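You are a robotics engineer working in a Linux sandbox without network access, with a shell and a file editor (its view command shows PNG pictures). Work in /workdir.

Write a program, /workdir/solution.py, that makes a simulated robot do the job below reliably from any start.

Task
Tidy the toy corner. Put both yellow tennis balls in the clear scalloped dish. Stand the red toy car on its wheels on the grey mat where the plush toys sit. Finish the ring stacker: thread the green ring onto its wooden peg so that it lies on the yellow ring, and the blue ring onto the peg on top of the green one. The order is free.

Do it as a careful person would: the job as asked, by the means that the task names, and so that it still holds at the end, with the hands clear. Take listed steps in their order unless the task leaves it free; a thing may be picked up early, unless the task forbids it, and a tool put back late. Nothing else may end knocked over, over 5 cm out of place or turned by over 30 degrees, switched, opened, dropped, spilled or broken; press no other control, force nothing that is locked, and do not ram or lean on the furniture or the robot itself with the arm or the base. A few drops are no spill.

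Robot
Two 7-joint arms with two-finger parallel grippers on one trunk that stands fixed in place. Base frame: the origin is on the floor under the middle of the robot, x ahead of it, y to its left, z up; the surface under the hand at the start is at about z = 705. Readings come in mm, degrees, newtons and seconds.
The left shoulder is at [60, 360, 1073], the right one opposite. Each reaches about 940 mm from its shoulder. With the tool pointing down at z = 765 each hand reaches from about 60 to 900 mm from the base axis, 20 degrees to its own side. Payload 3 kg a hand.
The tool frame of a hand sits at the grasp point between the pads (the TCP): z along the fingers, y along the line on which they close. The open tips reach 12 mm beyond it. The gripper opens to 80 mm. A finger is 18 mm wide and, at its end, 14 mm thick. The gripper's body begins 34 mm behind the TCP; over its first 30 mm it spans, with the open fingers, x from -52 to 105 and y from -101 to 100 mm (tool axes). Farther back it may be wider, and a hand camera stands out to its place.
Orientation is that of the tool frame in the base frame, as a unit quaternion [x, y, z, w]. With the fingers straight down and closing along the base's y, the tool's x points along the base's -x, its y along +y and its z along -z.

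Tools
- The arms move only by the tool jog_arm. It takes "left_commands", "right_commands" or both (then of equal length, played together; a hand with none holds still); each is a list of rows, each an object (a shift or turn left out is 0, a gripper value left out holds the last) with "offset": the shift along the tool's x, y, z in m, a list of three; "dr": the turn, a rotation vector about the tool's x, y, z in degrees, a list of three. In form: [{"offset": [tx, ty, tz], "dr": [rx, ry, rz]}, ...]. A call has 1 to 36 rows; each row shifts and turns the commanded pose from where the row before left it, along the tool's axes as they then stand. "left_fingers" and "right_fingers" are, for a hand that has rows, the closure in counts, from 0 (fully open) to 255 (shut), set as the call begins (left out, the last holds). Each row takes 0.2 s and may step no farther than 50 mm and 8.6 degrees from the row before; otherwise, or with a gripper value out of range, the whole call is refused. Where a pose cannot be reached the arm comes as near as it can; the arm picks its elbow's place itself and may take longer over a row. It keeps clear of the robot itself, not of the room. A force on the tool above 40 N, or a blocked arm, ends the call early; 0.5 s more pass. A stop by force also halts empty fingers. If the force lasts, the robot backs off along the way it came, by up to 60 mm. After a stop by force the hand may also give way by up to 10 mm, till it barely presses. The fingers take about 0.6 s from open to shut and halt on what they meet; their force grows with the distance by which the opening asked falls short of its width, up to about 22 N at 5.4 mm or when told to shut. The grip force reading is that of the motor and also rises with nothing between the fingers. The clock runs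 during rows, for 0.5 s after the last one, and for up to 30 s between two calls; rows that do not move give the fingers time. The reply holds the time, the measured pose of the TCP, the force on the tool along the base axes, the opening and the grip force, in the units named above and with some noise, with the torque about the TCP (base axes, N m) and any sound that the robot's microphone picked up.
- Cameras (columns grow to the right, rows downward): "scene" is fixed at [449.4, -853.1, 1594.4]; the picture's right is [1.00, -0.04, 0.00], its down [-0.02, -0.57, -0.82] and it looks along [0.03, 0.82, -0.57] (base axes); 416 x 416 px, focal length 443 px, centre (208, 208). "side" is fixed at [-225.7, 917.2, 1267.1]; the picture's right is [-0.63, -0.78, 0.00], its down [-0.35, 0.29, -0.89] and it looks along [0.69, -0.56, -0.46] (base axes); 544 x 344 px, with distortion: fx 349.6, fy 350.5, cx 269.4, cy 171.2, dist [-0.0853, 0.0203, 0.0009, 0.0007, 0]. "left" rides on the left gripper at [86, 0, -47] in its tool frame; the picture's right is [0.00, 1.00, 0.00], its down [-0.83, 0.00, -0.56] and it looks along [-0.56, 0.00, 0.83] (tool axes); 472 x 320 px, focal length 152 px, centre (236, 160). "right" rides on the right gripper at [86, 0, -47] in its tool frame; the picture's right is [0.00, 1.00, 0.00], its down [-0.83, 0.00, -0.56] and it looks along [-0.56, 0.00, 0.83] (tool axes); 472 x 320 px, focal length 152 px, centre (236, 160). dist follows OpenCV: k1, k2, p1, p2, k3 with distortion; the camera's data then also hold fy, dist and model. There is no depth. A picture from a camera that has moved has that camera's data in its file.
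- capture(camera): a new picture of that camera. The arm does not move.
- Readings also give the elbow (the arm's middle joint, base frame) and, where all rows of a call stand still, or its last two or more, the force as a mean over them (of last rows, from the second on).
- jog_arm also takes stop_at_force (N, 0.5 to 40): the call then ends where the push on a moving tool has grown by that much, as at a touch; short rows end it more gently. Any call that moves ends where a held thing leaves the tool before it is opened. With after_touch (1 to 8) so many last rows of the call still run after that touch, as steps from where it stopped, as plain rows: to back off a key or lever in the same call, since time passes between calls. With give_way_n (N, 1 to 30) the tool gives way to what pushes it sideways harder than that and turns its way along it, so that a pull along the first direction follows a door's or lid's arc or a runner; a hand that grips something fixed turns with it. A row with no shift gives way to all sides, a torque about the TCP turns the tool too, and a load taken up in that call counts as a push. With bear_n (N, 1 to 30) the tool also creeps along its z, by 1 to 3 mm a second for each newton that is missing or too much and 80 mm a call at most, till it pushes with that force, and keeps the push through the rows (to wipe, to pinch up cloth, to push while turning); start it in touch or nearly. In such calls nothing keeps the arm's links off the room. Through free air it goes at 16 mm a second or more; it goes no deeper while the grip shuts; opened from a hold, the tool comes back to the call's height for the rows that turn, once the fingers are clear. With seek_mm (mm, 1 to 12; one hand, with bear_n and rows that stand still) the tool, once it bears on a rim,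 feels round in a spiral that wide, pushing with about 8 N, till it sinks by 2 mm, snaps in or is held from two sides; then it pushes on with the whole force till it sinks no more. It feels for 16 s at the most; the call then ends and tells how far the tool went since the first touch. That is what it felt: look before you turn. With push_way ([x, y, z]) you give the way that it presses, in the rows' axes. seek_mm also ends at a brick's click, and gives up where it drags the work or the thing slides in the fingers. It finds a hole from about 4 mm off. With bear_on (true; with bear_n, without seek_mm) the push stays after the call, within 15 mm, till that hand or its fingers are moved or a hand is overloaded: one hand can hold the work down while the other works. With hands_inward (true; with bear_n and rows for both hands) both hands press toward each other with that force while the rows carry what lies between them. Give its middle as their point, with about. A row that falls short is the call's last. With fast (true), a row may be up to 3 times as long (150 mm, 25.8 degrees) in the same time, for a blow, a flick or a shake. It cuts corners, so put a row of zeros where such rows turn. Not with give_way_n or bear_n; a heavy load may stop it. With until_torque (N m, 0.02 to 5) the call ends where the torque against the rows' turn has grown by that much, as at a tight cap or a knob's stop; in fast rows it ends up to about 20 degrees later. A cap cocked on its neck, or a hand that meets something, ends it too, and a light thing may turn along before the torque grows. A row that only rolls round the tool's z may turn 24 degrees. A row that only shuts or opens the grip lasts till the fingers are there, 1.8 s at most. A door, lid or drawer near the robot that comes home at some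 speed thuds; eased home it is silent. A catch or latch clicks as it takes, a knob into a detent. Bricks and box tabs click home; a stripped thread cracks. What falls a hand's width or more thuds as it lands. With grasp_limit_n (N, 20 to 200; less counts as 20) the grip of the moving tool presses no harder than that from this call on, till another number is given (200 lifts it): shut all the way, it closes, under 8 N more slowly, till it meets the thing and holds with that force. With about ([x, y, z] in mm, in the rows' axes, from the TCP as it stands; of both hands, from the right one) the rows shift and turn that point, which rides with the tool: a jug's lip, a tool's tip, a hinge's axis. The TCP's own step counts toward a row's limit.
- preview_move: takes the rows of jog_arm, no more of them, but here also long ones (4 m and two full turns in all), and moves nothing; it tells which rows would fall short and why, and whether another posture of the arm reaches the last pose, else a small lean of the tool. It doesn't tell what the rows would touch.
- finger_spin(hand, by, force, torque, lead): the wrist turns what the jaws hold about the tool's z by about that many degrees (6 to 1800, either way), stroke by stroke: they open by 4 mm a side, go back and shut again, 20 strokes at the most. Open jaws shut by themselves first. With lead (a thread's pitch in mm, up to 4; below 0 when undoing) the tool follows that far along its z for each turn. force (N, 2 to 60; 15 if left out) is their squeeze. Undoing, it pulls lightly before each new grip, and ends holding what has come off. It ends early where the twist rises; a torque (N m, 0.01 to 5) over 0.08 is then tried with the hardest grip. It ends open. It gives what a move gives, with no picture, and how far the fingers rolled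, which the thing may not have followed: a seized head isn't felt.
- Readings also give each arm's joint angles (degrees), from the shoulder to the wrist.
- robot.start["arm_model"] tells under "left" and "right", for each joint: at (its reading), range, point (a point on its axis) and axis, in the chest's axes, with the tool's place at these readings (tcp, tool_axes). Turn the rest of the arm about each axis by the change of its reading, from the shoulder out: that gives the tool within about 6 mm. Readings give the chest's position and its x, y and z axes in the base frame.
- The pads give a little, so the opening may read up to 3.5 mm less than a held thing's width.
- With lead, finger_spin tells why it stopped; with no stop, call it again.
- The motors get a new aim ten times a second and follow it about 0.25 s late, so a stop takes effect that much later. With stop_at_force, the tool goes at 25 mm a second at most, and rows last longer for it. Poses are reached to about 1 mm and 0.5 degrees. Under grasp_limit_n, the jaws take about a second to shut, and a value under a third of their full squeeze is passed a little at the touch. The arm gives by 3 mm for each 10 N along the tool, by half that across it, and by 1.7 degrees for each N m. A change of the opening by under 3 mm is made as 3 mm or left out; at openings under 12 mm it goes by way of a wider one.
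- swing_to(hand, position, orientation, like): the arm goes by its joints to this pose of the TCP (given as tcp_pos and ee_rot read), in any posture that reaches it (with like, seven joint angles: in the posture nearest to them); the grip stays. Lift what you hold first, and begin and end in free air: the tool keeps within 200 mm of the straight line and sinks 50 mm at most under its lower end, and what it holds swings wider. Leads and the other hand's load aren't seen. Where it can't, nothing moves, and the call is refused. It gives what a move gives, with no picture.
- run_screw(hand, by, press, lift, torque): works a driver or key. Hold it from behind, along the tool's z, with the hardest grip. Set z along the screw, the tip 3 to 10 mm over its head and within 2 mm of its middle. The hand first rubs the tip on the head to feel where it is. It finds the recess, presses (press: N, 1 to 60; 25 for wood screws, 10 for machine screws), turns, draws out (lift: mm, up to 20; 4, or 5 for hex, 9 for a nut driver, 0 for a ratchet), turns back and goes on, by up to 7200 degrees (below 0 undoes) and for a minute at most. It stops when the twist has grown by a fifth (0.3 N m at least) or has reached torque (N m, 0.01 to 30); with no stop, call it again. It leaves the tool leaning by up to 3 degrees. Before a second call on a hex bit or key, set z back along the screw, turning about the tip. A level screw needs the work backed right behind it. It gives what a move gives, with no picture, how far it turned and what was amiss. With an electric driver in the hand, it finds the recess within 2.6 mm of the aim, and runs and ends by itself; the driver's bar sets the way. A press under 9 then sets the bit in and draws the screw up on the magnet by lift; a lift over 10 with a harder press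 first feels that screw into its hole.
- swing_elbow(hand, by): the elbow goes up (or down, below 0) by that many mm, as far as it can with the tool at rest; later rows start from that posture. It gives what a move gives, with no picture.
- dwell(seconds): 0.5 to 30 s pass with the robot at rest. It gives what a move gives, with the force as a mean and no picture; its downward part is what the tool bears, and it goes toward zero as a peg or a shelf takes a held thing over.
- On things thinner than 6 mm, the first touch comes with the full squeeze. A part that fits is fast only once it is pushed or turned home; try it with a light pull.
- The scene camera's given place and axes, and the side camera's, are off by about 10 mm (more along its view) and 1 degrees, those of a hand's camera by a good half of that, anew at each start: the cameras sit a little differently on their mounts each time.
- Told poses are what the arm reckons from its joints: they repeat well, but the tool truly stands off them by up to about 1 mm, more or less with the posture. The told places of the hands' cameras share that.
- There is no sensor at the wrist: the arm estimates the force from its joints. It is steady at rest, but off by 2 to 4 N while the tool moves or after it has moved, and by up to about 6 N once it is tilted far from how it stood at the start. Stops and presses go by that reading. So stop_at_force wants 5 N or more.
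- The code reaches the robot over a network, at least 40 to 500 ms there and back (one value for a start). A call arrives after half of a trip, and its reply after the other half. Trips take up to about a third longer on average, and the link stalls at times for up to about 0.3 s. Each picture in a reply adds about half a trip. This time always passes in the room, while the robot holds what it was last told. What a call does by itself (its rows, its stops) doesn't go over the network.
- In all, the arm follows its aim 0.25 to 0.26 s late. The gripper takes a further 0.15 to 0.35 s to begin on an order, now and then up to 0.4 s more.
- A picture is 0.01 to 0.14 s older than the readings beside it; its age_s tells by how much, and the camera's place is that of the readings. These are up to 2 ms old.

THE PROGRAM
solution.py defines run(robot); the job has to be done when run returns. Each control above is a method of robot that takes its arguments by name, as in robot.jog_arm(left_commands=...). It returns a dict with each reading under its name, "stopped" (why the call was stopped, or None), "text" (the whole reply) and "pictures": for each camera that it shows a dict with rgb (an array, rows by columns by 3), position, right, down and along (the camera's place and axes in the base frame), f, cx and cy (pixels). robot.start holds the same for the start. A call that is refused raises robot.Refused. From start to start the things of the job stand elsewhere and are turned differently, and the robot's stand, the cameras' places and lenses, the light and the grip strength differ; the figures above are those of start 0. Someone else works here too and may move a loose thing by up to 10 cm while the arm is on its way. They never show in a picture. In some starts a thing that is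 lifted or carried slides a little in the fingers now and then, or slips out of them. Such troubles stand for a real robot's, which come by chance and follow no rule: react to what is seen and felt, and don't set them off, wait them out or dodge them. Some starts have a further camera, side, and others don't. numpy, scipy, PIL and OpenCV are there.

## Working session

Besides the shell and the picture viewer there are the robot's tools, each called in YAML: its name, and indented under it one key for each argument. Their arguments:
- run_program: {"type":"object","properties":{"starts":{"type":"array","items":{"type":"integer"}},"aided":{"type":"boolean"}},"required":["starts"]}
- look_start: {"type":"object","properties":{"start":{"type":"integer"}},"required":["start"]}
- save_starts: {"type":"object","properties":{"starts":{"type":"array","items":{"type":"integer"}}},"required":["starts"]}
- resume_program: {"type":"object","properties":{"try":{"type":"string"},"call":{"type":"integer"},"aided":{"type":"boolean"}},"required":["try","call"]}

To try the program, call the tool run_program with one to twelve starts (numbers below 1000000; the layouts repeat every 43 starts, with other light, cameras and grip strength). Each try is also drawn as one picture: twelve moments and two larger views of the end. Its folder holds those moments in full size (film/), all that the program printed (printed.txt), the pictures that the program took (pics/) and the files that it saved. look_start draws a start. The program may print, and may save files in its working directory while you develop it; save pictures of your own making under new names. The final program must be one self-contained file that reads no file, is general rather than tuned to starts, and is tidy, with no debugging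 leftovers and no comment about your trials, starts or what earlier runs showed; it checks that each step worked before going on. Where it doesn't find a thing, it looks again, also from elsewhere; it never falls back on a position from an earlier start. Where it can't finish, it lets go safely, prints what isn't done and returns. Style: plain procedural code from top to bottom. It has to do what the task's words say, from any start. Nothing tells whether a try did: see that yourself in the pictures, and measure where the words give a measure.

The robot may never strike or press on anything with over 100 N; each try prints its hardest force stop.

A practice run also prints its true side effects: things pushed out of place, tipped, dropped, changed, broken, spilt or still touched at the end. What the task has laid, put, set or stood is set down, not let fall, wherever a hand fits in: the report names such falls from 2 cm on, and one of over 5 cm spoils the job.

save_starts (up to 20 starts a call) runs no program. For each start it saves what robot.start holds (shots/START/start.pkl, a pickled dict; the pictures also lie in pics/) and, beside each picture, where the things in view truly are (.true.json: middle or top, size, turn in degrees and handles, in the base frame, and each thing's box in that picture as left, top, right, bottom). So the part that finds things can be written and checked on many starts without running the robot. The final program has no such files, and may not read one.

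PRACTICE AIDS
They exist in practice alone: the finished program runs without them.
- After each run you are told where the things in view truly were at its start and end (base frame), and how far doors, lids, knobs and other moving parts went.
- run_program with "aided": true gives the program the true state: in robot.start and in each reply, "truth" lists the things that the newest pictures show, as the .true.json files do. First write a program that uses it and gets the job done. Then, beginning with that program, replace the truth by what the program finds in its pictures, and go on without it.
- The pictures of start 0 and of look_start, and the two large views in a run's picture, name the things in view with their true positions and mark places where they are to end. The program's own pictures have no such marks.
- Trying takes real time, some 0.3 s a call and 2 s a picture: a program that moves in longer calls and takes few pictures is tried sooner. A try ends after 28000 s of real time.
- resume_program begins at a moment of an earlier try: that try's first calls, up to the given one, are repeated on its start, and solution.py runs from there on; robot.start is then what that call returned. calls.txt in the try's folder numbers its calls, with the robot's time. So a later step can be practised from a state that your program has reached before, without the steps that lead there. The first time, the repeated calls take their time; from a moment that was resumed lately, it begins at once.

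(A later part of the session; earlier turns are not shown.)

```bash
cd /workdir/dev; cat parts/00_head.py parts/10_vision.py
```

```text
"""Tidy the toy corner: car onto the mat, green and blue ring onto the peg, both balls into the dish.

Lengths are in mm and angles in degrees, in the base frame. A hand pose is given by a heading and a
lean: the camera side of the hand faces the heading, and the fingers lean that way from the vertical.
"""
import cv2
import numpy as np
from scipy import ndimage
from scipy.spatial.distance import cdist
from scipy.spatial.transform import Rotation, Slerp

HANDS = ("left", "right")
OTHER = {"left": "right", "right": "left"}
UP = np.array([0.0, 0.0, 1.0])
TABLE = 705.0

BALL_RADIUS = 33.0
RING_RADIUS = {"green": 36.0, "blue": 30.0}
RING_THICKNESS = 18.0
RING_SEAT = {"green": TABLE + 79.0, "blue": TABLE + 97.0}
PEG_TOP = TABLE + 143.0
DISH_RIM, DISH_HEIGHT, DISH_FLOOR = 110.0, 29.0, 4.0
CAR_BODY = [(-60, 12), (-62, 18), (-63, 30), (-59, 35), (-49, 37), (33, 35), (55, 32), (61, 27), (62, 17), (59, 12)]
CAR_CABIN = [(-52, 35), (-33, 59), (-28, 62), (11, 62), (16, 59), (33, 35)]
CAR_MIDDLE, CAR_WIDTH, CAR_TRACK, CAR_AXLE, CAR_WHEEL = 31.0, 38.0, 62.0, 36.0, 16.0
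# The ways in which the car can rest, as its roll about its length and the height of its middle:
# upright, on the wheels of one side, on those wheels and its cabin, and on its roof.
CAR_RESTS = {0: 31.0, 90: 31.0, -90: 31.0, 112: 29.0, -112: 29.0, 180: 31.0}

# The room that each thing takes up: its height against the distance from its middle (for the car, its axis).
BULK = {"ball": [(0, 66), (17, 62), (28, 51), (34, 33)],
        "green": [(0, 18), (37, 18)],
        "blue": [(0, 18), (31, 18)],
        "stacker": [(0, 144), (10, 144), (11, 106), (31, 106), (49, 52), (61, 20)],
        "dish": [(0, 0), (72, 0), (73, 8), (102, 30), (114, 30)],
        "car": [(0, 62), (20, 62), (24, 35), (37, 33)]}

# The furniture, measured from the free corner of the mat, which lies in the corner of the room.
TABLE_FRONT, TABLE_LEFT, BACK_WALL, LEFT_WALL = -440.0, 400.0, 425.0, 520.0
CURTAIN, PLUSH_TOYS = (-55.0, 395.0), (250.0, 115.0)

# The fingers go in by ENTRY along themselves, from a pose HOVER higher up. The wrist lies WRIST behind the TCP.
ENTRY, HOVER, WRIST = 50.0, 100.0, 207.0
# A ring is threaded with the hand leaning so far that the peg passes in front of the palm.
RING_LEAN = 44.0
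# The opening with which the fingers go round one wheel of the car.
WHEEL_OPENING = 55.0
# How far a thing may sag in the fingers, beyond the usual margin, when it is carried over another.
SAG = {"car": 20.0, "green": 8.0, "blue": 8.0, "ball": 0.0}

# How much of a thing's outline has to be found in a picture for it to count as seen.
LEAST_QUALITY = {"mat": 0.3, "dish": 0.42, "stacker": 0.55, "car": 0.6, "ball": 0.45, "green": 0.45, "blue": 0.55}

# The parts of the job in their order, each with what is printed if it stays undone.
JOBS = {"car": "the red car is not on the mat",
        "green": "the green ring is not on the peg",
        "blue": "the blue ring is not on the peg",
        "ball": "the two tennis balls are not both in the dish"}


# ---------------------------------------------------------------- geometry

def turn_z(angle):
    angle = np.radians(angle)
    c, s, o = np.cos(angle), np.sin(angle), np.zeros_like(angle)
    return np.stack([np.stack([c, -s, o], -1), np.stack([s, c, o], -1), np.stack([o, o, o + 1], -1)], -2)


def turn_by(vector):
    return Rotation.from_rotvec(vector).as_matrix()


def turn_x(angle):
    return turn_by(np.radians(angle)[..., None] * (1, 0, 0))


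def roll_of(rot):
    return np.degrees(np.arctan2(rot[2, 1], rot[2, 2]))


def hand_rotation(heading, lean):
    lean = np.radians(lean)
    c, s, o = np.cos(lean), np.sin(lean), np.zeros_like(lean)
    return turn_z(heading) @ np.stack([np.stack([c, o, s], -1), np.stack([o, o - 1, o], -1),
                                       np.stack([s, o, -c], -1)], -2)


def cross_matrix(vectors):
    return np.cross(np.eye(3), vectors[..., None, :])


def heading_of(vector):
    return np.degrees(np.arctan2(vector[..., 1], vector[..., 0]))


def wrap(angle):
    return (angle + 180.0) % 360.0 - 180.0


def angle_between(rot, other):
    return np.degrees(Rotation.from_matrix(rot.T @ other).magnitude())


def apart(a, b):
    return np.hypot(a[..., 0] - b[..., 0], a[..., 1] - b[..., 1])


def circle(count):
    angles = np.arange(count) * 2 * np.pi / count
    return np.column_stack([np.cos(angles), np.sin(angles)])


def grid(*axes):
    return np.stack(np.meshgrid(*axes, indexing="ij"), -1).astype(float)


def lathe(profile, count=48):
    return np.array([(r * c, r * s, z) for r, z in profile for c, s in circle(count)])


def extrude(profile, low, high):
    return np.array([(x, y, z - CAR_MIDDLE) for x, z in profile for y in (low, high)], float)


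def ring_points(radius, height=0.0):
    half = RING_THICKNESS / 2
    angles = np.radians(np.linspace(-90, 90, 9))
    return lathe(zip(radius - half + half * np.cos(angles), height + half * np.sin(angles)))


def build_shapes():
    """Each shape is a list of convex coloured parts, and a list of plain parts that may hide them."""
    angles = np.radians(np.linspace(-90, 90, 21))
    wheels = [extrude(circle(14) * CAR_WHEEL + (x, CAR_WHEEL), y * CAR_WIDTH / 2, y * CAR_TRACK / 2)
              for x in (-CAR_AXLE, CAR_AXLE) for y in (-1, 1)]
    return {"ball": ([lathe(BALL_RADIUS * np.column_stack([np.cos(angles), np.sin(angles)]), 40)], []),
            "green": ([ring_points(RING_RADIUS["green"])], []),
            "blue": ([ring_points(RING_RADIUS["blue"])], []),
            "stacker": ([ring_points(54, -18), ring_points(48, 0), ring_points(42, 18)],
                        [lathe([(11, 27), (11, 102)], 10)]),
            "car": ([extrude(part, -CAR_WIDTH / 2, CAR_WIDTH / 2) for part in (CAR_BODY, CAR_CABIN)], wheels)}


SHAPES = build_shapes()
MIDDLE_HEIGHT = {"ball": BALL_RADIUS, "green": RING_THICKNESS / 2, "blue": RING_THICKNESS / 2,
                 "stacker": 43.0, "car": CAR_MIDDLE, "dish": DISH_HEIGHT}

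# The grids on which free space is worked out.
MAP_CELL = 4.0
MAP = grid(np.arange(-320, 1280, MAP_CELL), np.arange(-1000, 1040, MAP_CELL))
MAP_LEVELS = (8, 14, 19, 25, 31, 36, 44, 53, 63, 68, 80, 94, 107, 125, 146, 170, 280, 430, 2000)
MAP_RADII = np.array([12, 15, 19, 24, 30, 37, 47, 56, 66, 80, 96, 120])
VOXELS = grid(np.arange(200, 1160, 8), np.arange(-904, 1000, 8), TABLE + np.arange(12, 160, 12))


# ---------------------------------------------------------------- pictures

def camera_pose(world, view):
    """The told pose of the camera, corrected by the mounting error estimated so far."""
    error = world["mounts"][view["camera"]]
    return view["told_pos"] + view["told_rot"] @ error[:3], view["told_rot"] @ turn_by(error[3:])


def project(world, view, points):
    origin, rot = camera_pose(world, view)
    local = (points - origin) @ rot
    return local[..., :2] / np.maximum(local[..., 2:], 5.0) * view["f"] + view["centre"]


def back_project(world, view, pixels, height):
    origin, rot = camera_pose(world, view)
    rays = np.concatenate([(pixels - view["centre"]) / view["f"], np.ones_like(pixels[..., :1])], -1) @ rot.T
    return origin + rays * (origin[2] - height) / np.maximum(-rays[..., 2:], 1e-3)


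def sample(image, pixels, outside=0.0):
    flat = pixels.reshape(-1, 2)
    values = ndimage.map_coordinates(image.astype(np.float32, copy=False), [flat[:, 1], flat[:, 0]],
                                     order=1, cval=outside)
    return values.reshape(pixels.shape[:-1])


def on_table(world, points, margin=0.0):
    """Whether the points lie over the table or the mat; before the mat is found, roughly in reach."""
    x, y = points[..., 0], points[..., 1]
    if world["corner"] is None:
        return (x > 300) & (x < 1050) & (np.abs(y) < 700)
    x, y = x - world["corner"][0], y - world["corner"][1]
    left = np.where(x > 0, TABLE_LEFT + 60, TABLE_LEFT)
    return (x > TABLE_FRONT + margin) & (x < BACK_WALL - margin) & (y < left - margin) & (points[..., 1] > -1100)


def paint(mask, pixels):
    cv2.fillConvexPoly(mask, cv2.convexHull(np.clip(pixels, -4000, 4000).round().astype(np.int32)), 1)


def hand_mask(world, view, side):
    """The pixels that the camera's own fingers and palm cover."""
    pos, rot = hand_pose(world, side)
    half = world["reading"][side + "_width"] / 2
    mask = np.zeros(view["rgb"].shape[:2], np.uint8)
    parts = [grid((-24, 24), (-105, 105), (-31, -70)).reshape(-1, 3)]
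    for sign in (-1, 1):
        tip = grid((-11, 11), (sign * (half - 1.5), sign * (half + 17)), (14, -9)).reshape(-1, 3)
        root = grid((-13, 13), (sign * (half - 1.5), sign * (half + 30)), (-25, -40)).reshape(-1, 3)
        parts.append(np.vstack([tip, root]))
    for part in parts:
        paint(mask, project(world, view, pos + part @ rot.T))
    return mask > 0


def make_view(world, camera, picture):
    """Sort a picture's pixels by their colour relative to the wood of the table."""
    rgb = np.asarray(picture["rgb"], np.float32)
    f, centre = float(picture["f"]), np.array([picture["cx"], picture["cy"]]) - 0.5
    if picture.get("dist") is not None:
        lens = np.array([[f, 0, centre[0]], [0, picture.get("fy", f), centre[1]], [0, 0, 1]])
        pinhole = np.array([[f, 0, centre[0]], [0, f, centre[1]], [0, 0, 1]])
        rgb = cv2.undistort(rgb, lens, np.array(picture["dist"], float), None, pinhole)
    axes = np.column_stack([picture["right"], picture["down"], picture["along"]])
    view = {"camera": camera, "rgb": rgb, "f": f, "centre": centre,
            "told_pos": np.array(picture["position"], float), "told_rot": Rotation.from_matrix(axes).as_matrix()}
    view["hidden"] = hand_mask(world, view, camera) if camera in HANDS else np.zeros(rgb.shape[:2], bool)
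    view["pixels"] = grid(np.arange(rgb.shape[0]), np.arange(rgb.shape[1]))[..., ::-1]
    log = np.log(cv2.GaussianBlur(rgb, (0, 0), 0.7) + 4)
    red, blue = log[..., 0] - log[..., 1], log[..., 2] - log[..., 1]
    wood = on_table(world, back_project(world, view, view["pixels"], TABLE)) & ~view["hidden"]
    wood &= (red > -0.08) & (red < 0.32) & (blue > -0.8) & (blue < -0.24)
    if camera not in world["wood"] or wood.sum() > world["wood"][camera][0]:
        tint = (np.median(red[wood]), np.median(blue[wood])) if wood.sum() > 500 else (0.12, -0.46)
        world["wood"][camera] = (wood.sum(), *tint)
    _, wood_red, wood_blue = world["wood"][camera]
    red, blue = red - wood_red, blue - wood_blue
    r, g, b = np.moveaxis(rgb / np.exp([wood_red, 0, wood_blue]).astype(np.float32), -1, 0)
    scarlet = (red > 0.5) & (blue > -0.5)
    view.update(red=red, blue=blue, light=log[..., 1])
    view["masks"] = {"ball": (blue < -0.6) & (red < -0.06) & (red > -0.42),
                     "green": (red < -0.4) & (blue < 0.08) & (blue > -0.95),
                     "blue": (red < -0.3) & (blue > 0.55),
                     "car": scarlet,
                     "stacker": scarlet | ((blue < -0.42) & (red > -0.06))}
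    view["yellow"] = (blue < -0.42) & (red > -0.06) & (red < 0.7)
    view["strength"] = {"ball": g - b, "green": g - r, "blue": b - r, "car": r - g, "stacker": r - b}
    return view


# ---------------------------------------------------------------- finding things

def rest_height(world, kind, points):
    """The height of a thing's middle where it lies on the table or in the dish."""
    height = np.full(np.shape(points)[:-1], TABLE + MIDDLE_HEIGHT[kind])
    dish = world["things"].get("dish")
    if dish is not None and kind not in ("dish", "stacker"):
        height = height + DISH_FLOOR * (apart(points, dish["pos"]) < DISH_RIM - 15)
    return height


def on_wheels(world, view, pixels, places, rot):
    """For a car at each place: which of its pixels show the outer face of a wheel."""
    origin, camera = camera_pose(world, view)
    rays = np.concatenate([(pixels - view["centre"]) / view["f"], np.ones_like(pixels[..., :1])], -1) @ camera.T @ rot
    eye = ((origin - places) @ rot)[:, None]
    hits = eye + rays * np.clip(np.abs(eye[..., 1:2]) - CAR_TRACK / 2, 0, None) / (np.abs(rays[..., 1:2]) + 1e-6)
    return np.hypot(np.abs(hits[..., 0]) - CAR_AXLE, hits[..., 2] + CAR_MIDDLE - CAR_WHEEL) < CAR_WHEEL


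def match_scores(world, view, kind, places, rot):
    """For each place: the share of the shape's picture that has its colour, less the share around it."""
    points = np.vstack(SHAPES[kind][0])
    points = points[::max(1, len(points) // 110) | 1] @ rot.T
    pixels = project(world, view, places[:, None] + points)
    rim = np.take_along_axis(pixels, (pixels @ circle(20).T).argmax(1)[..., None], 1)
    rim = np.concatenate([rim, (rim + np.roll(rim, 1, 1)) / 2], 1)
    middle = (rim.max(1, keepdims=True) + rim.min(1, keepdims=True)) / 2
    shares = []
    for scales in ((0.55, 0.7, 0.85), (1.2, 1.35)):
        probes = np.concatenate([middle + scale * (rim - middle) for scale in scales], 1)
        seen = 1 - sample(view["hidden"], probes, 1.0)
        coloured = sample(view["masks"][kind], probes)
        if kind == "car" and max(scales) < 1:
            coloured = np.abs(on_wheels(world, view, probes, places, rot) - coloured)
        shares.append((coloured * seen).sum(1) / np.maximum(seen.sum(1), 0.55 * seen.shape[1]))
    return shares[0] - 0.7 * shares[1]


def outline(world, view, kind, pos, rot):
    """Points of the shape's outline as the camera should see it, with their pixels and outward normals."""
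    coloured, plain = SHAPES[kind]
    hulls = []
    for part in coloured + plain:
        points = pos + part @ rot.T
        pixels = project(world, view, points)
        order = cv2.convexHull(pixels.astype(np.float32), returnPoints=False)[:, 0]
        points, pixels = points[order], pixels[order]
        edges = np.roll(pixels, -1, 0) - pixels
        lengths = np.linalg.norm(edges, axis=1) + 1e-9
        normals = np.column_stack([edges[:, 1], -edges[:, 0]]) / lengths[:, None]
        normals *= np.sign(np.sum(normals * (pixels - pixels.mean(0))))
        hulls.append((points, pixels, lengths, normals))
    found = []
    for index, (points, pixels, lengths, normals) in enumerate(hulls[:len(coloured)]):
        ends = np.cumsum(lengths)
        along = np.linspace(0, ends[-1], int(np.clip(ends[-1] / 1.5, 30, 120)), endpoint=False)
        edge = np.searchsorted(ends, along, side="right")
        share = (1 - (ends[edge] - along) / lengths[edge])[:, None]
        after = (edge + 1) % len(points)
        spots = pixels[edge] + share * (pixels[after] - pixels[edge])
        free = np.ones(len(spots), bool)
        for others, step in ((hulls[:index] + hulls[index + 1:], 1.5), (hulls[len(coloured):], -2.5)):
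            for _, corners, _, sides in others:
                free &= ((spots + step * normals[edge]) @ sides.T - np.sum(corners * sides, 1)).max(1) > 0.5
        found.append(np.hstack([points[edge] + share * (points[after] - points[edge]), spots, normals[edge]])[free])
    found = np.vstack(found)
    return found[:, :3], found[:, 3:5], found[:, 5:]


def edge_offsets(view, kind, pixels, normals, reach):
    """How far along each normal the colour's edge lies, whether there is one, and whether it can be seen."""
    steps = np.arange(-reach - 1.5, reach + 1.6, 0.5)
    profile = sample(view["strength"][kind], pixels[:, None] + steps[:, None] * normals[:, None])
    fall = -ndimage.gaussian_filter1d(profile, 1.4, axis=1, order=1, mode="nearest")
    peak = (fall * np.exp(-0.5 * (steps / (1.5 * reach)) ** 2))[:, 3:-3].argmax(1) + 3
    before, at, after = (fall[np.arange(len(fall)), peak + k] for k in (-1, 0, 1))
    offsets = steps[peak] + 0.5 * np.clip((before - after) / np.minimum(2 * (before - 2 * at + after), -1e-6), -1, 1)
    inner, outer = (pixels + (offsets + k)[:, None] * normals for k in (-2.0, 3.0))
    seen = np.maximum(*(sample(view["hidden"], pixels + k * normals, 1.0) for k in (-2, 3))) < 0.5
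    mask = view["masks"][kind]
    return offsets, seen & (at > 0.5) & (sample(mask, inner) > 0.5) & (sample(mask, outer) < 0.5), seen


def fit_outline(world, view, kind, pos, rot, slack=(60.0, 60.0, 5.0), axes=()):
    """Shift the shape, and turn it about the given axes, till its outline lies on the picture's edges."""
    origin, camera = camera_pose(world, view)
    first, turned, blur = pos, np.zeros(len(axes)), 0.0
    prior = np.diag(1 / np.square([*slack, *[0.35] * len(axes), 0.25]))
    for reach in (7.0, 5.0, 4.0, 3.0, 2.0, 2.0):
        points, pixels, normals = outline(world, view, kind, pos, rot)
        if len(points) < 12:
            return None
        offsets, good, seen = edge_offsets(view, kind, pixels, normals, reach)
        if good.sum() < 12:
            return None
        local = (points - origin) @ camera
        slope = np.column_stack([normals, -np.sum(normals * local[:, :2], 1) / local[:, 2]])
        slope = view["f"] / local[:, 2:] * slope @ camera.T
        jacobian = np.column_stack([slope, *[np.sum(slope * np.cross(axis, points - pos), 1) for axis in axes],
                                    np.ones(len(points))])
        miss, step = offsets - blur, np.zeros(len(prior))
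        for _ in range(4):
            weights = good / (1 + ((miss - jacobian @ step) / (0.3 * reach)) ** 2) * 40 / max(good.sum(), 40)
            normal = jacobian.T @ (weights[:, None] * jacobian) + prior
            step = np.linalg.solve(normal, jacobian.T @ (weights * miss) - prior @ np.r_[pos - first, turned, blur])
        pos, turned, blur = pos + step[:3], turned + step[3:-1], blur + step[-1]
        for axis, angle in zip(axes, step[3:-1]):
            rot = turn_by(angle * axis) @ rot
    distance = np.linalg.norm(pos - origin)
    close = good & (np.abs(miss - jacobian @ step) < 0.7 + 0.8 * view["f"] / distance)
    normal[:3, :3] += np.eye(3) / 60.0 ** 2 - prior[:3, :3]
    return {"pos": pos, "rot": rot, "spread": np.linalg.inv(normal)[:3, :3], "distance": distance,
            "quality": close.sum() / max(seen.sum(), 0.55 * len(seen))}


def silhouette(world, view, parts, pos, rot):
    mask = np.zeros(view["hidden"].shape, np.uint8)
    for part in parts:
        paint(mask, project(world, view, pos + part @ rot.T))
    return mask > 0


def is_car(world, view, fit):
    """Other red toys reach out beyond the car's outline, or are red where its wheels would be."""
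    body = silhouette(world, view, SHAPES["car"][0], fit["pos"], fit["rot"])
    blobs = ndimage.label(view["masks"]["car"] & ~view["hidden"])[0]
    red = np.isin(blobs, np.setdiff1d(blobs[body], 0))
    if not (red & body).any() or (red & ~ndimage.binary_dilation(body, iterations=2)).sum() > 0.12 * body.sum():
        return False
    near = np.sign((camera_pose(world, view)[0] - fit["pos"]) @ fit["rot"][:, 1])
    hubs = np.array([(x + 9 * c, near * CAR_TRACK / 2, CAR_WHEEL + 9 * s - CAR_MIDDLE)
                     for x in (-CAR_AXLE, CAR_AXLE) for c, s in circle(8)])
    pixels = project(world, view, fit["pos"] + hubs @ fit["rot"].T)
    wheels = sample(view["strength"]["car"], pixels)
    return np.percentile(wheels, 40) < 0.35 * np.median(view["strength"]["car"][red & body])


def find_shapes(world, view, kind, roll=0.0):
    """All places in the picture where the colour and the outline agree with the shape, best first."""
    mask = view["yellow"] if kind == "stacker" else view["masks"][kind]
    mask = ndimage.binary_opening(mask & ~view["hidden"])
    height = TABLE + MIDDLE_HEIGHT[kind]
    places = back_project(world, view, view["pixels"][mask], height + 18 * (kind == "stacker"))
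    cell = 12.0 if kind == "car" else 8.0
    places = np.unique(np.round(places[on_table(world, places, -30)] / cell), axis=0) * cell
    places = places[np.argsort(apart(places, view["told_pos"]))[:1200]]
    known = [thing for thing in world["tracks"]
             if thing["kind"] == kind and thing["checked"] and not is_held(world, thing)]
    places = np.vstack([places, *[thing["pos"] for thing in known]])
    places[:, 2] = rest_height(world, kind, places)
    if kind in RING_SEAT and "stacker" in world["things"]:
        seats = grid((-4, 0, 4), (-4, 0, 4), [RING_SEAT[kind]]).reshape(-1, 3)
        places = np.vstack([places, seats + world["things"]["stacker"]["pos"] * (1, 1, 0)])
    if not len(places):
        return []
    headings = [*range(0, 360, 15), *[heading_of(thing["rot"][:, 0]) for thing in known]] if kind == "car" else [0]
    turns = turn_z(np.array(headings, float)) @ turn_x(roll)
    scores = np.array([match_scores(world, view, kind, places, rot) for rot in turns])
    fits = []
    for _ in range(8):
        best = scores.max(0).argmax()
        if scores[:, best].max() < 0.4:
            break
        around = np.linalg.norm(places - places[best], axis=1) < 45
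        tries = []
        for turn in np.argsort(-scores[:, around].max(1))[:6]:
            place = places[around][scores[turn, around].argmax()]
            fit = fit_outline(world, view, kind, place, turns[turn], axes=[UP] if kind == "car" else [])
            if fit is not None:
                fit["match"] = match_scores(world, view, kind, fit["pos"][None], fit["rot"])[0]
                fit["rest"] = place[2] if place[2] > height + 20 else float(rest_height(world, kind, fit["pos"]))
                tries.append(fit)
        fit = max(tries, key=lambda fit: fit["quality"] + fit["match"], default=None)
        fresh = fit is not None and all(np.linalg.norm(fit["pos"] - other["pos"]) > 40 for other in fits)
        if fresh and (kind != "car" or is_car(world, view, fit)):
            fits.append(fit)
        scores[:, around] = 0
    return sorted(fits, key=lambda fit: -fit["quality"] - fit["match"])


def find_car(world, view):
    """Of the ways in which the car may rest at a place, keep the best. A fallen one needs a near, clear view."""
    fits = [dict(fit, rest=fit["rest"] + height - CAR_MIDDLE) for roll, height in CAR_RESTS.items()
            if not roll or (world["car lost"] and view["camera"] in HANDS)
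            for fit in find_shapes(world, view, "car", roll)
            if not roll or (fit["distance"] < 450 and fit["quality"] + fit["match"] > 1.45)]
    fits.sort(key=lambda fit: -fit["quality"] - fit["match"])
    return [fit for rank, fit in enumerate(fits) if all(apart(fit["pos"], other["pos"]) > 40 for other in fits[:rank])]


def plane_fit(world, view, pos, error, quality):
    """A find whose height was taken as given, so that it tells nothing of the distance."""
    ray = pos - camera_pose(world, view)[0]
    return {"pos": pos, "rot": np.eye(3), "spread": error ** 2 * np.eye(3) + 0.1 * np.outer(ray, ray),
            "rest": pos[2], "distance": np.linalg.norm(ray), "quality": float(quality), "match": 1.0}


def find_dish(world, view):
    """The glass shows as fine bright lines: look for a ring of them, then fit a circle to its rim."""
    bright = np.log(cv2.GaussianBlur(view["rgb"] @ np.float32([0.2, 0.35, 0.45]), (0, 0), 0.6) + 4)
    lines = np.minimum(cv2.morphologyEx(bright, cv2.MORPH_TOPHAT, np.ones((5, 5), np.uint8)), 0.16)
    plain = (np.abs(view["red"]) < 0.25) & (view["blue"] > -0.25) & (view["blue"] < 0.6) & ~view["hidden"]
    plain = ndimage.binary_erosion(plain, iterations=3)
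    height, cell = TABLE + DISH_HEIGHT, 3.0
    plane = grid(np.arange(150, 1250, cell), np.arange(-900, 1000, cell), [height])[:, :, 0]
    pixels = project(world, view, plane)
    seen = (sample(plain, pixels) * on_table(world, plane, -60)).astype(np.float32)
    flat = sample(lines, pixels) * seen
    radius = np.linalg.norm(grid(np.arange(-47, 48), np.arange(-47, 48)), axis=-1) * cell
    means = []
    for low, high in ((DISH_RIM - 22, DISH_RIM + 4), (DISH_RIM + 8, DISH_RIM + 30)):
        kernel = ((radius > low) & (radius < high)).astype(np.float32)
        means.append(cv2.filter2D(flat, -1, kernel) / np.maximum(cv2.filter2D(seen, -1, kernel), 0.5 * kernel.sum()))
    score = (means[0] - means[1]) * on_table(world, plane, 60)
    pos = plane[np.unravel_index(score.argmax(), score.shape)]
    rays = np.column_stack([circle(120), np.zeros(120)])
    radii = np.arange(DISH_RIM - 16, DISH_RIM + 16.1, 1.0)
    for _ in range(4):
        pixels = project(world, view, pos + rays[:, None] * radii[:, None])
        profile = ndimage.uniform_filter(sample(lines, pixels), (3, 2), mode=("wrap", "nearest"))
        beyond = sample(lines, project(world, view, pos + rays[:, None] * (radii[:, None] + 9)))
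        profile -= ndimage.uniform_filter(beyond, (3, 5), mode=("wrap", "nearest"))
        seen = sample(plain, pixels).mean(1) > 0.8
        good = seen & (profile.max(1) > 0.03)
        if good.sum() < 30:
            return []
        miss, step = radii[profile.argmax(1)] - DISH_RIM, np.zeros(2)
        for _ in range(5):
            weights = good / (1 + ((miss - rays[:, :2] @ step) / 3) ** 2)
            step = np.linalg.solve(rays[:, :2].T @ (weights[:, None] * rays[:, :2]), rays[:, :2].T @ (weights * miss))
        pos = pos + np.r_[step, 0]
    close = good & (np.abs(miss - rays[:, :2] @ step) < 5)
    return [plane_fit(world, view, pos, 3.0, close.sum() / max(seen.sum(), 75))]


def find_mat(world, view):
    """The free corner of the mat, where two edges between wood and something darker and greyer meet."""
    cell, span = 4.0, 80
    plane = grid(np.arange(350, 1300, cell), np.arange(-500, 1200, cell), [TABLE])[:, :, 0]
    pixels = project(world, view, plane)
    red, blue, light = (cv2.blur(sample(view[key], pixels), (3, 3)) for key in ("red", "blue", "light"))
    seen = cv2.blur(sample(view["hidden"], pixels, 1.0), (3, 3)) < 0.01
    wood = seen & (np.abs(red) < 0.15) & (np.abs(blue) < 0.2)
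    runs = []
    for axis in (0, 1):
        redder, bluer, lighter = (np.roll(layer, -3, axis) - np.roll(layer, 3, axis) for layer in (red, blue, light))
        edge = np.roll(wood, 3, axis) & np.roll(seen, -3, axis) & (np.abs(redder) < 0.12)
        edge &= (bluer > 0.05) & (bluer < 0.3) & (lighter < -0.25) & (lighter > -1.0)
        runs.append(ndimage.uniform_filter1d(edge.astype(np.float32), span, 1 - axis,
                                             mode="constant", origin=-span // 2))
    score = cv2.GaussianBlur(np.sqrt(np.maximum(runs[0] * runs[1], 0)), (0, 0), 1.5)
    return [plane_fit(world, view, plane[np.unravel_index(score.argmax(), score.shape)], 7.0, score.max())]
```

```bash
cd /workdir/dev; cat parts/20_track.py parts/30_room.py
```

```text
# ---------------------------------------------------------------- keeping track of things

def hand_pose(world, side):
    reading = world["reading"]
    return np.array(reading[side + "_tcp_pos"], float), Rotation.from_quat(reading[side + "_ee_rot"]).as_matrix()


def is_held(world, thing):
    return world["load"] is not None and world["load"]["thing"] is thing


def calibrate(world):
    """Adjust the cameras' mounts and the places of things together, so that all sightings agree."""
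    cameras, anchors, sightings = list(world["mounts"]), world["anchors"], world["sightings"]
    camera = np.array([cameras.index(sighting["camera"]) for sighting in sightings])
    anchor, told_pos, told_rot, seen, weight = (np.array([sighting[key] for sighting in sightings])
                                                for key in ("anchor", "told_pos", "told_rot", "local", "weight"))
    doubt = [(4, 4, 7, 0.011, 0.011, 0.011) if name in HANDS else (12, 12, 20, 0.02, 0.02, 0.02) for name in cameras]
    split, rows = 6 * len(cameras), np.arange(len(sightings))[:, None]
    prior = 1 / np.square(np.r_[np.ravel(doubt), np.tile((500, 500, 0.7), len(anchors))])
    wanted = np.r_[np.zeros(split), np.ravel([(*spot["pos"][:2], spot["rest"]) for spot in anchors])]
    state = np.r_[np.ravel(list(world["mounts"].values())), np.ravel([spot["pos"] for spot in anchors])]
    for _ in range(10):
        mounts, places = state[:split].reshape(-1, 6), state[split:].reshape(-1, 3)
        twist = turn_by(mounts[camera, 3:])
        told = np.einsum("ni,nij->nj", places[anchor] - told_pos, told_rot) - mounts[camera, :3]
        local = np.einsum("ni,nij->nj", told, twist)
        miss = np.einsum("nij,nj->ni", weight, local - seen)
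        slopes = [-twist.swapaxes(1, 2), cross_matrix(local), (told_rot @ twist).swapaxes(1, 2)]
        slopes = weight @ np.concatenate(slopes, 2)
        columns = np.hstack([6 * camera[:, None] + np.arange(6), split + 3 * anchor[:, None] + np.arange(3)])
        jacobian = np.zeros((len(sightings), len(state), 3))
        jacobian[rows, columns] = slopes.swapaxes(1, 2)
        jacobian = jacobian.swapaxes(1, 2).reshape(-1, len(state))
        trust = np.repeat(1 / (1 + np.sum(miss ** 2, 1) / 6), 3)
        normal = jacobian.T @ (trust[:, None] * jacobian) + np.diag(prior)
        state = state - np.linalg.solve(normal, jacobian.T @ (trust * miss.ravel()) + prior * (state - wanted))
    world["mounts"] = dict(zip(cameras, state[:split].reshape(-1, 6)))
    for spot, place in zip(anchors, state[split:].reshape(-1, 3)):
        spot["pos"] = place
    for sighting, error in zip(sightings, np.linalg.norm(miss, axis=1)):
        sighting["error"] = error


def anchor_anew(world, track, pos, rest):
    """Begin a new series of sightings for a thing that is new or has moved."""
    world["anchors"].append({"pos": np.array(pos, float), "rest": rest, "track": track})
    track.update(anchor=len(world["anchors"]) - 1, pos=np.array(pos, float), nearest=np.inf)


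def looks_gone(world, view, track):
    """Whether the picture shows the thing's last place clearly, and without the thing."""
    pixels = project(world, view, track["pos"] + 20 * np.column_stack([circle(8), np.zeros(8)]))
    if sample(view["hidden"], pixels, 1.0).max() > 0:
        return False
    kind = track["kind"]
    return kind not in SHAPES or match_scores(world, view, kind, track["pos"][None], track["rot"])[0] < 0.3


def note_fits(world, view, kind, fits):
    """Give each find to the known thing that it belongs to, or else make it a new one."""
    tracks = [track for track in world["tracks"] if track["kind"] == kind and not is_held(world, track)]
    origin, camera = camera_pose(world, view)
    noted = []
    for fit in sorted(fits, key=lambda fit: min((apart(fit["pos"], t["pos"]) for t in tracks), default=0)):
        track = min(tracks, key=lambda track: apart(fit["pos"], track["pos"]), default=None)
        gap = np.inf if track is None else apart(fit["pos"], track["pos"])
        same = gap < 15 + 0.05 * (fit["distance"] + (0 if track is None else min(track["nearest"], 1500)))
        if same or (gap < 170 and fit["distance"] < 600 and looks_gone(world, view, track)):
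            tracks = [other for other in tracks if other is not track]
        else:
            track = {"kind": kind, "belief": 0.0, "rot": fit["rot"], "shifts": 0, "missed": []}
            world["tracks"].append(track)
        if not same or fit["rest"] != world["anchors"][track["anchor"]]["rest"]:
            anchor_anew(world, track, fit["pos"], fit["rest"])
        local = (fit["pos"] - origin) @ camera
        spread = camera.T @ fit["spread"] @ camera + 0.015 ** 2 * np.outer(local, local)
        spread += (0.4 + 0.3 * fit["distance"] / view["f"]) ** 2 * np.eye(3)
        sighting = {key: view[key] for key in ("camera", "told_pos", "told_rot")}
        sighting.update(anchor=track["anchor"], local=local, weight=np.linalg.cholesky(np.linalg.inv(spread)).T)
        world["sightings"].append(sighting)
        track["belief"] += max(fit["quality"] - LEAST_QUALITY[kind] + 0.05, 0.0) * min(1.0, 400 / fit["distance"]) ** 2
        noted.append((track, fit, sighting))
    for track in tracks:
        distance = np.linalg.norm(track["pos"] - origin)
        if distance < 450 and kind != "mat" and looks_gone(world, view, track):
            track["belief"] *= 0.5
    return noted


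def rank_tracks(world):
    """The most believed track of each kind is the thing itself; of balls there are two."""
    ranked = sorted(world["tracks"], key=lambda track: (not is_held(world, track), -track["belief"]))
    world["things"] = {track["kind"]: track for track in ranked[::-1]}
    world["balls"] = [track for track in ranked if track["kind"] == "ball"][:2]
    world["corner"] = world["things"]["mat"]["pos"] if "mat" in world["things"] else None


def study(world, view):
    """Find all things in a view, and bring the calibration and their places up to date."""
    if view["camera"] in HANDS:
        world["views"].append(view)
    for kind, least in LEAST_QUALITY.items():
        finder = {"mat": find_mat, "dish": find_dish, "car": find_car}.get(kind)
        fits = finder(world, view) if finder else find_shapes(world, view, kind)
        known = [thing["pos"] for thing in real_things(world) if thing["kind"] == kind and thing["checked"]]
        fits = [fit for fit in fits
                if fit["quality"] >= least - 0.15 * any(apart(fit["pos"], pos) < 12 for pos in known)
                and fit["match"] > 0.4
                and abs(fit["pos"][2] - fit["rest"]) < (12 if kind == "car" else 6) + 0.02 * fit["distance"]]
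        noted = note_fits(world, view, kind, fits)
        if not noted:
            continue
        calibrate(world)
        for track, fit, sighting in noted:
            origin, camera = camera_pose(world, view)
            ray = camera @ sighting["local"]
            place = origin + ray * (fit["rest"] - origin[2]) / ray[2]
            if sighting["error"] > 5 and fit["distance"] < 500 and kind != "mat":
                anchor_anew(world, track, place, fit["rest"])
                sighting["anchor"] = track["anchor"]
            if fit["distance"] < max(300, track["nearest"]):
                track["rot"] = fit["rot"] @ turn_z(180.0 * (fit["rot"][:, 0] @ track["rot"][:, 0] < 0))
            track["checked"] = track.get("checked") or (view["camera"] in HANDS and fit["distance"] < 480)
            track.update(view=view, nearest=min(track["nearest"], fit["distance"]),
                         close=place if fit["distance"] < 280 and kind != "mat" else None)
        for track in world["tracks"]:
            if not is_held(world, track):
                fresh = track["view"] is view and track["close"] is not None
                track["pos"] = track["close"] if fresh else world["anchors"][track["anchor"]]["pos"]
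        rank_tracks(world)
    rank_tracks(world)


def real_things(world):
    return [thing for kind, thing in world["things"].items() if kind not in ("mat", "ball")] + world["balls"]


# ---------------------------------------------------------------- free space

def count_votes(world, view):
    """Each voxel gets a vote for being free where bare table shows behind it, and against where it doesn't."""
    bare = (np.abs(view["red"]) < 0.17) & (view["blue"] > -0.24) & (view["blue"] < 0.32)
    useful = on_table(world, back_project(world, view, view["pixels"], TABLE)) & ~view["hidden"]
    things = real_things(world)
    for spot in world["anchors"]:
        kind = spot["track"]["kind"]
        if any(spot["track"] is thing for thing in things):
            radius, top = BULK[kind][-1][0] + (40 if kind == "car" else 6), max(height for _, height in BULK[kind])
            hull = lathe([(radius, 0), (radius, top / 2), (25 if kind == "stacker" else radius, top + 4)], 12)
            useful &= ~silhouette(world, view, [hull], spot["pos"] - MIDDLE_HEIGHT[kind] * UP, np.eye(3))
    verdict = np.where(useful, ndimage.binary_erosion(bare) + 2 * ~bare, 0).astype(np.uint8)
    origin = camera_pose(world, view)[0]
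    near = (apart(VOXELS, origin) < 520) & (VOXELS[..., 2] < origin[2] - 40)
    pixels = project(world, view, VOXELS[near])
    votes = ndimage.map_coordinates(verdict, [pixels[:, 1], pixels[:, 0]], order=0)
    world["free votes"][near] += votes == 1
    world["full votes"][near] += votes == 2


def clutter_heights(world):
    """A height map of the toys that are not part of the job: the full voxels that stand on the table."""
    while world["views"]:
        count_votes(world, world["views"].pop())
    full = (world["full votes"] >= 2) & (world["free votes"] <= 0.1 * world["full votes"])
    full = ndimage.binary_opening(full, np.ones((2, 2, 1)))
    for level in range(1, full.shape[2]):
        full[..., level] &= ndimage.binary_dilation(full[..., level - 1])
    heights = ndimage.maximum_filter((full * (VOXELS[..., 2] - TABLE + 10)).max(2), 3)
    cells = (MAP - VOXELS[0, 0, 0, :2]) / 8
    return ndimage.map_coordinates(heights, [cells[..., 0], cells[..., 1]], order=0)


def height_map(world, without):
    """The height above the table of everything in the room, but for the things named."""
    heights = clutter_heights(world)
    heights[MAP[..., 0] < 200] = 44
    for arm in world["arms"].values():
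        heights[apart(MAP, arm["points"][0]) < 90] = 430
    if world["corner"] is not None:
        x, y = np.moveaxis(MAP - world["corner"][:2], -1, 0)
        heights[(x > PLUSH_TOYS[0]) & (y > PLUSH_TOYS[1])] = 280
        heights[(x > BACK_WALL) | (y > LEFT_WALL) | ((x > CURTAIN[0]) & (y > CURTAIN[1]))] = 2000
    for thing in real_things(world):
        if not any(thing is other for other in without):
            offsets = MAP - thing["pos"][:2]
            if thing["kind"] == "car":
                axis = thing["rot"][:2, 0]
                offsets = offsets - np.clip(offsets @ axis, -32, 32)[..., None] * axis
            radii, tops = np.array(BULK[thing["kind"]], float).T
            foot = max(0.0, round(thing["pos"][2] - MIDDLE_HEIGHT[thing["kind"]] - TABLE - 0.4))
            heights = np.maximum(heights, np.interp(np.linalg.norm(offsets, axis=-1), radii, tops + foot, right=0))
    return heights


def floor_maps(world, *without):
    """For spheres of several sizes: how low their middles may go at each place. The table is left out."""
    heights = height_map(world, without)
    floors = np.zeros((len(MAP_RADII), *heights.shape), np.float32)
    for below, level in zip((0, *MAP_LEVELS), MAP_LEVELS):
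        gaps = cv2.distanceTransform((heights <= below).astype(np.uint8), cv2.DIST_L2, 5) * MAP_CELL
        for floor, radius in zip(floors, MAP_RADII):
            near = gaps < radius
            floor[near] = np.maximum(floor[near], TABLE + level + np.sqrt(radius ** 2 - gaps[near] ** 2))
    return floors


def lift_needed(floors, spheres, margin):
    """How far a body of spheres (x, y, z, radius) has to rise to keep the margin; below zero if it has room."""
    size = np.minimum(np.searchsorted(MAP_RADII, spheres[..., 3] + margin), len(MAP_RADII) - 1)
    cells = np.clip(np.round((spheres[..., :2] - MAP[0, 0]) / MAP_CELL), 0, np.array(MAP.shape[:2]) - 1).astype(int)
    return (floors[size, cells[..., 0], cells[..., 1]] - spheres[..., 2]).max(-1)


def lift_over(floors, spheres, margin, beside_wall):
    """The lift needed, and where a wall is so near that no lift helps and the smaller margin has to do."""
    lift = lift_needed(floors, spheres, margin)
    walled = lift > 1000
    lift[walled] = lift_needed(floors, spheres[walled], beside_wall)
    return lift, walled


def tightness(floors, spheres):
    """A cost for little room round a body, infinite where it would touch something."""
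    tight = [lift_needed(floors, spheres, margin) > 0 for margin in (2, 7, 14, 26)]
    return np.where(tight[0], np.inf, 4.0 * tight[1] + 2.0 * tight[2] + 0.7 * tight[3])


def place_spheres(spheres, pos, rot):
    centres = pos[..., None, :] + spheres[..., :3] @ np.swapaxes(rot, -1, -2)
    return np.concatenate([centres, np.broadcast_to(spheres[..., 3:], (*centres.shape[:-1], 1))], -1)


def hand_spheres(opening):
    """Spheres that cover the fingers, the palm, the camera and the wrist, in the tool frame."""
    fingers = [(0, side * (opening / 2 + out), z, radius)
               for side in (-1, 1) for out, z, radius in ((6, 4, 10), (9, -10, 11), (15, -25, 14))]
    palm = [(x, y, -48, 16) for x in (-9, 9) for y in range(-88, 89, 22)]
    palm += [(0, y, -75, 32) for y in range(-70, 71, 35)]
    camera = [(-38, -12, -62, 20), (-38, 12, -62, 20), (94, 0, -66, 22), (60, 0, -82, 16), (30, 0, -95, 20)]
    wrist = [(0, 0, -120, 52), (0, 0, -165, 52), (0, 0, -207, 56), (0, 0, -245, 52)]
    return np.array(fingers + palm + camera + wrist, float)


def load_spheres(kind):
    """Spheres that cover a thing, round its middle."""
    if kind == "ball":
        return np.array([(0, 0, 0, BALL_RADIUS)])
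    if kind == "car":
        return np.array([(x, y, -13, 21) for x in (-42, 0, 42) for y in (-12, 12)] + [(-9, 0, 10, 24)], float)
    return np.array([(0, 0, 2, 11)] + [(*spot, 2, 11) for spot in circle(12) * (RING_RADIUS[kind] - 10)], float)


# ---------------------------------------------------------------- the arms' joints

def make_arm(start, side):
    model, chest = start["arm_model"][side], np.array(start["chest position"], float)
    axes = np.array(model["axis"], float)
    return {"at": np.array(model["at"], float), "range": np.array(model["range"], float).T,
            "points": np.array(model["point"], float) + chest, "axes": axes / np.linalg.norm(axes, axis=1)[:, None],
            "tcp": np.array(model["tcp"], float) + chest, "neighbour": np.zeros((1, 4)),
            "rot": Rotation.from_matrix(np.array(model["tool_axes"], float).T).as_matrix()}


def joints(world, side):
    return np.array(world["reading"][side + "_joint angles"], float)


def forward(arm, angles):
    """The tool's place and axes, and each joint's point and axis, for any number of postures."""
    turns = np.radians(angles - arm["at"])[..., None, None]
    spin = cross_matrix(arm["axes"])
    turns = np.eye(3) + np.sin(turns) * spin + (1 - np.cos(turns)) * (spin @ spin)
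    rot, shift = np.broadcast_to(np.eye(3), (*angles.shape[:-1], 3, 3)), 0.0
    points, axes = [], []
    for joint, (point, axis) in enumerate(zip(arm["points"], arm["axes"])):
        points.append(rot @ point + shift)
        axes.append(rot @ axis)
        rot = rot @ turns[..., joint, :, :]
        shift = points[-1] - rot @ point
    return rot @ arm["tcp"] + shift, rot @ arm["rot"], np.stack(points, -2), np.stack(axes, -2)


def solve_joints(arm, pos, rot, angles, steps, settle=0):
    """Move each posture to its tool pose, in the first steps also untwisting the arm. Tells which ones got there."""
    for step in range(steps + 1):
        tcp, tool, points, axes = forward(arm, angles)
        miss = np.hstack([(pos - tcp) / 300, Rotation.from_matrix(rot @ tool.swapaxes(1, 2)).as_rotvec()])
        if step == steps:
            return angles, np.linalg.norm(miss, axis=1) < 0.006
        slopes = np.concatenate([np.cross(axes, tcp[:, None] - points) / 300, axes], 2)
        damping = (0.05 * np.sum(miss ** 2, 1) + 1e-5)[:, None, None] * np.eye(6)
        inverse = slopes @ np.linalg.inv(slopes.swapaxes(1, 2) @ slopes + damping)
        change = inverse @ miss[..., None]
        if step < settle:
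            low, high = arm["range"]
            ease = np.clip(angles, low + 25, high - 25) - angles - angles * (0, 0, 0.3, 0, 0.08, 0, 0)
            ease = np.radians(0.6 * ease)[..., None]
            change = change + ease - inverse @ (slopes.swapaxes(1, 2) @ ease)
        change = change[..., 0] * np.minimum(1, 0.4 / (np.abs(change).max(1) + 1e-9))
        angles = np.clip(angles + np.degrees(change), arm["range"][0] + 4, arm["range"][1] - 4)


def find_postures(arm, pos, rot):
    """Postures for tool poses, from several first guesses. Returns the index of each one's pose, and its angles."""
    wrists = np.array([(0, 50, roll) for roll in (-175, -110, -40, 30, 95)]
                      + [(twist, 30, roll) for roll in (-120, 30) for twist in (-75, 75)])
    index = np.repeat(np.arange(len(pos)), len(wrists))
    base = heading_of(pos - 200 * rot[:, :, 2] - arm["points"][0]) * np.sign(arm["axes"][0, 2])
    guesses = np.column_stack([base[index], np.tile((25, 0, 100), (len(index), 1)), np.tile(wrists, (len(pos), 1))])
    angles, reached = solve_joints(arm, pos[index], rot[index], guesses, 36, settle=26)
    index, angles = index[reached], angles[reached]
    distinct = np.unique(np.column_stack([index, np.round(angles / 25)]), axis=0, return_index=True)[1]
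    return index[distinct], angles[distinct]


def trace(arm, angles, positions, rots):
    """Follow paths of tool poses from the given postures. Returns the postures, and which paths were followed."""
    postures, followed = [], True
    for step in range(positions.shape[1]):
        angles, reached = solve_joints(arm, positions[:, step], rots[:, step], angles, 4)
        postures.append(angles)
        followed = followed & reached
    return np.stack(postures, 1), followed


def arm_spheres(arm, angles):
    """Spheres that cover the elbow, the forearm and the wrist. The two arms are mirror images."""
    _, _, points, axes = forward(arm, angles)
    elbow, wrist, hinge = points[..., 3, :], points[..., 4, :], axes[..., 5, :] * np.sign(arm["axes"][0, 2])
    back = axes[..., 4, :] * np.sign(np.sum(axes[..., 4, :] * (elbow - wrist), -1, keepdims=True))
    parts = [(points[..., 2, :], 62), (elbow + 55 * axes[..., 3, :], 60), (elbow - 55 * axes[..., 3, :], 60),
             (wrist + 300 * back, 62), (wrist + 220 * back, 60), (wrist + 150 * back + 50 * hinge, 56),
             (wrist + 75 * back + 78 * hinge, 48), (wrist + 74 * hinge, 54), (wrist, 55),
             ((wrist + points[..., 6, :]) / 2, 54)]
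    spheres = [np.concatenate([centre, np.full_like(centre[..., :1], radius)], -1) for centre, radius in parts]
    return np.stack(spheres, -2)


def body_spheres(arm, angles):
    pos, rot, _, _ = forward(arm, angles)
    return np.concatenate([arm_spheres(arm, angles), place_spheres(hand_spheres(80.0), pos, rot)], -2)


def least_gap(spheres, others):
    gaps = cdist(spheres[..., :3].reshape(-1, 3), others[:, :3]) - others[:, 3]
    return (gaps.min(1).reshape(spheres.shape[:-1]) - spheres[..., 3]).min(-1)


def strain(arm, floors, angles):
    """A cost for postures near a joint's stop, at full stretch, twisted, or close to the room or the resting arm."""
    slack = np.minimum(angles - arm["range"][0], arm["range"][1] - angles)
    cost = (np.clip(1 - slack / 22, 0, 1) ** 2).sum(-1) * 6 + np.clip((55 - angles[..., 3]) / 25, 0, 2) ** 2 * 2
    cost += (np.abs(angles[..., 2]) / 70) ** 2 + (np.abs(angles[..., 4]) / 130) ** 2
    spheres = arm_spheres(arm, angles)
    height = (spheres[..., 2] - spheres[..., 3]).min(-1) - TABLE
    cost += 3.0 * (lift_needed(floors, spheres, 40) > 0) + np.clip(40 - height, 0, None) / 10
    touching = (lift_needed(floors, spheres, 10) > 0) | (height < 8) | (least_gap(spheres, arm["neighbour"]) < 70)
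    return np.where(touching, np.inf, cost)
```

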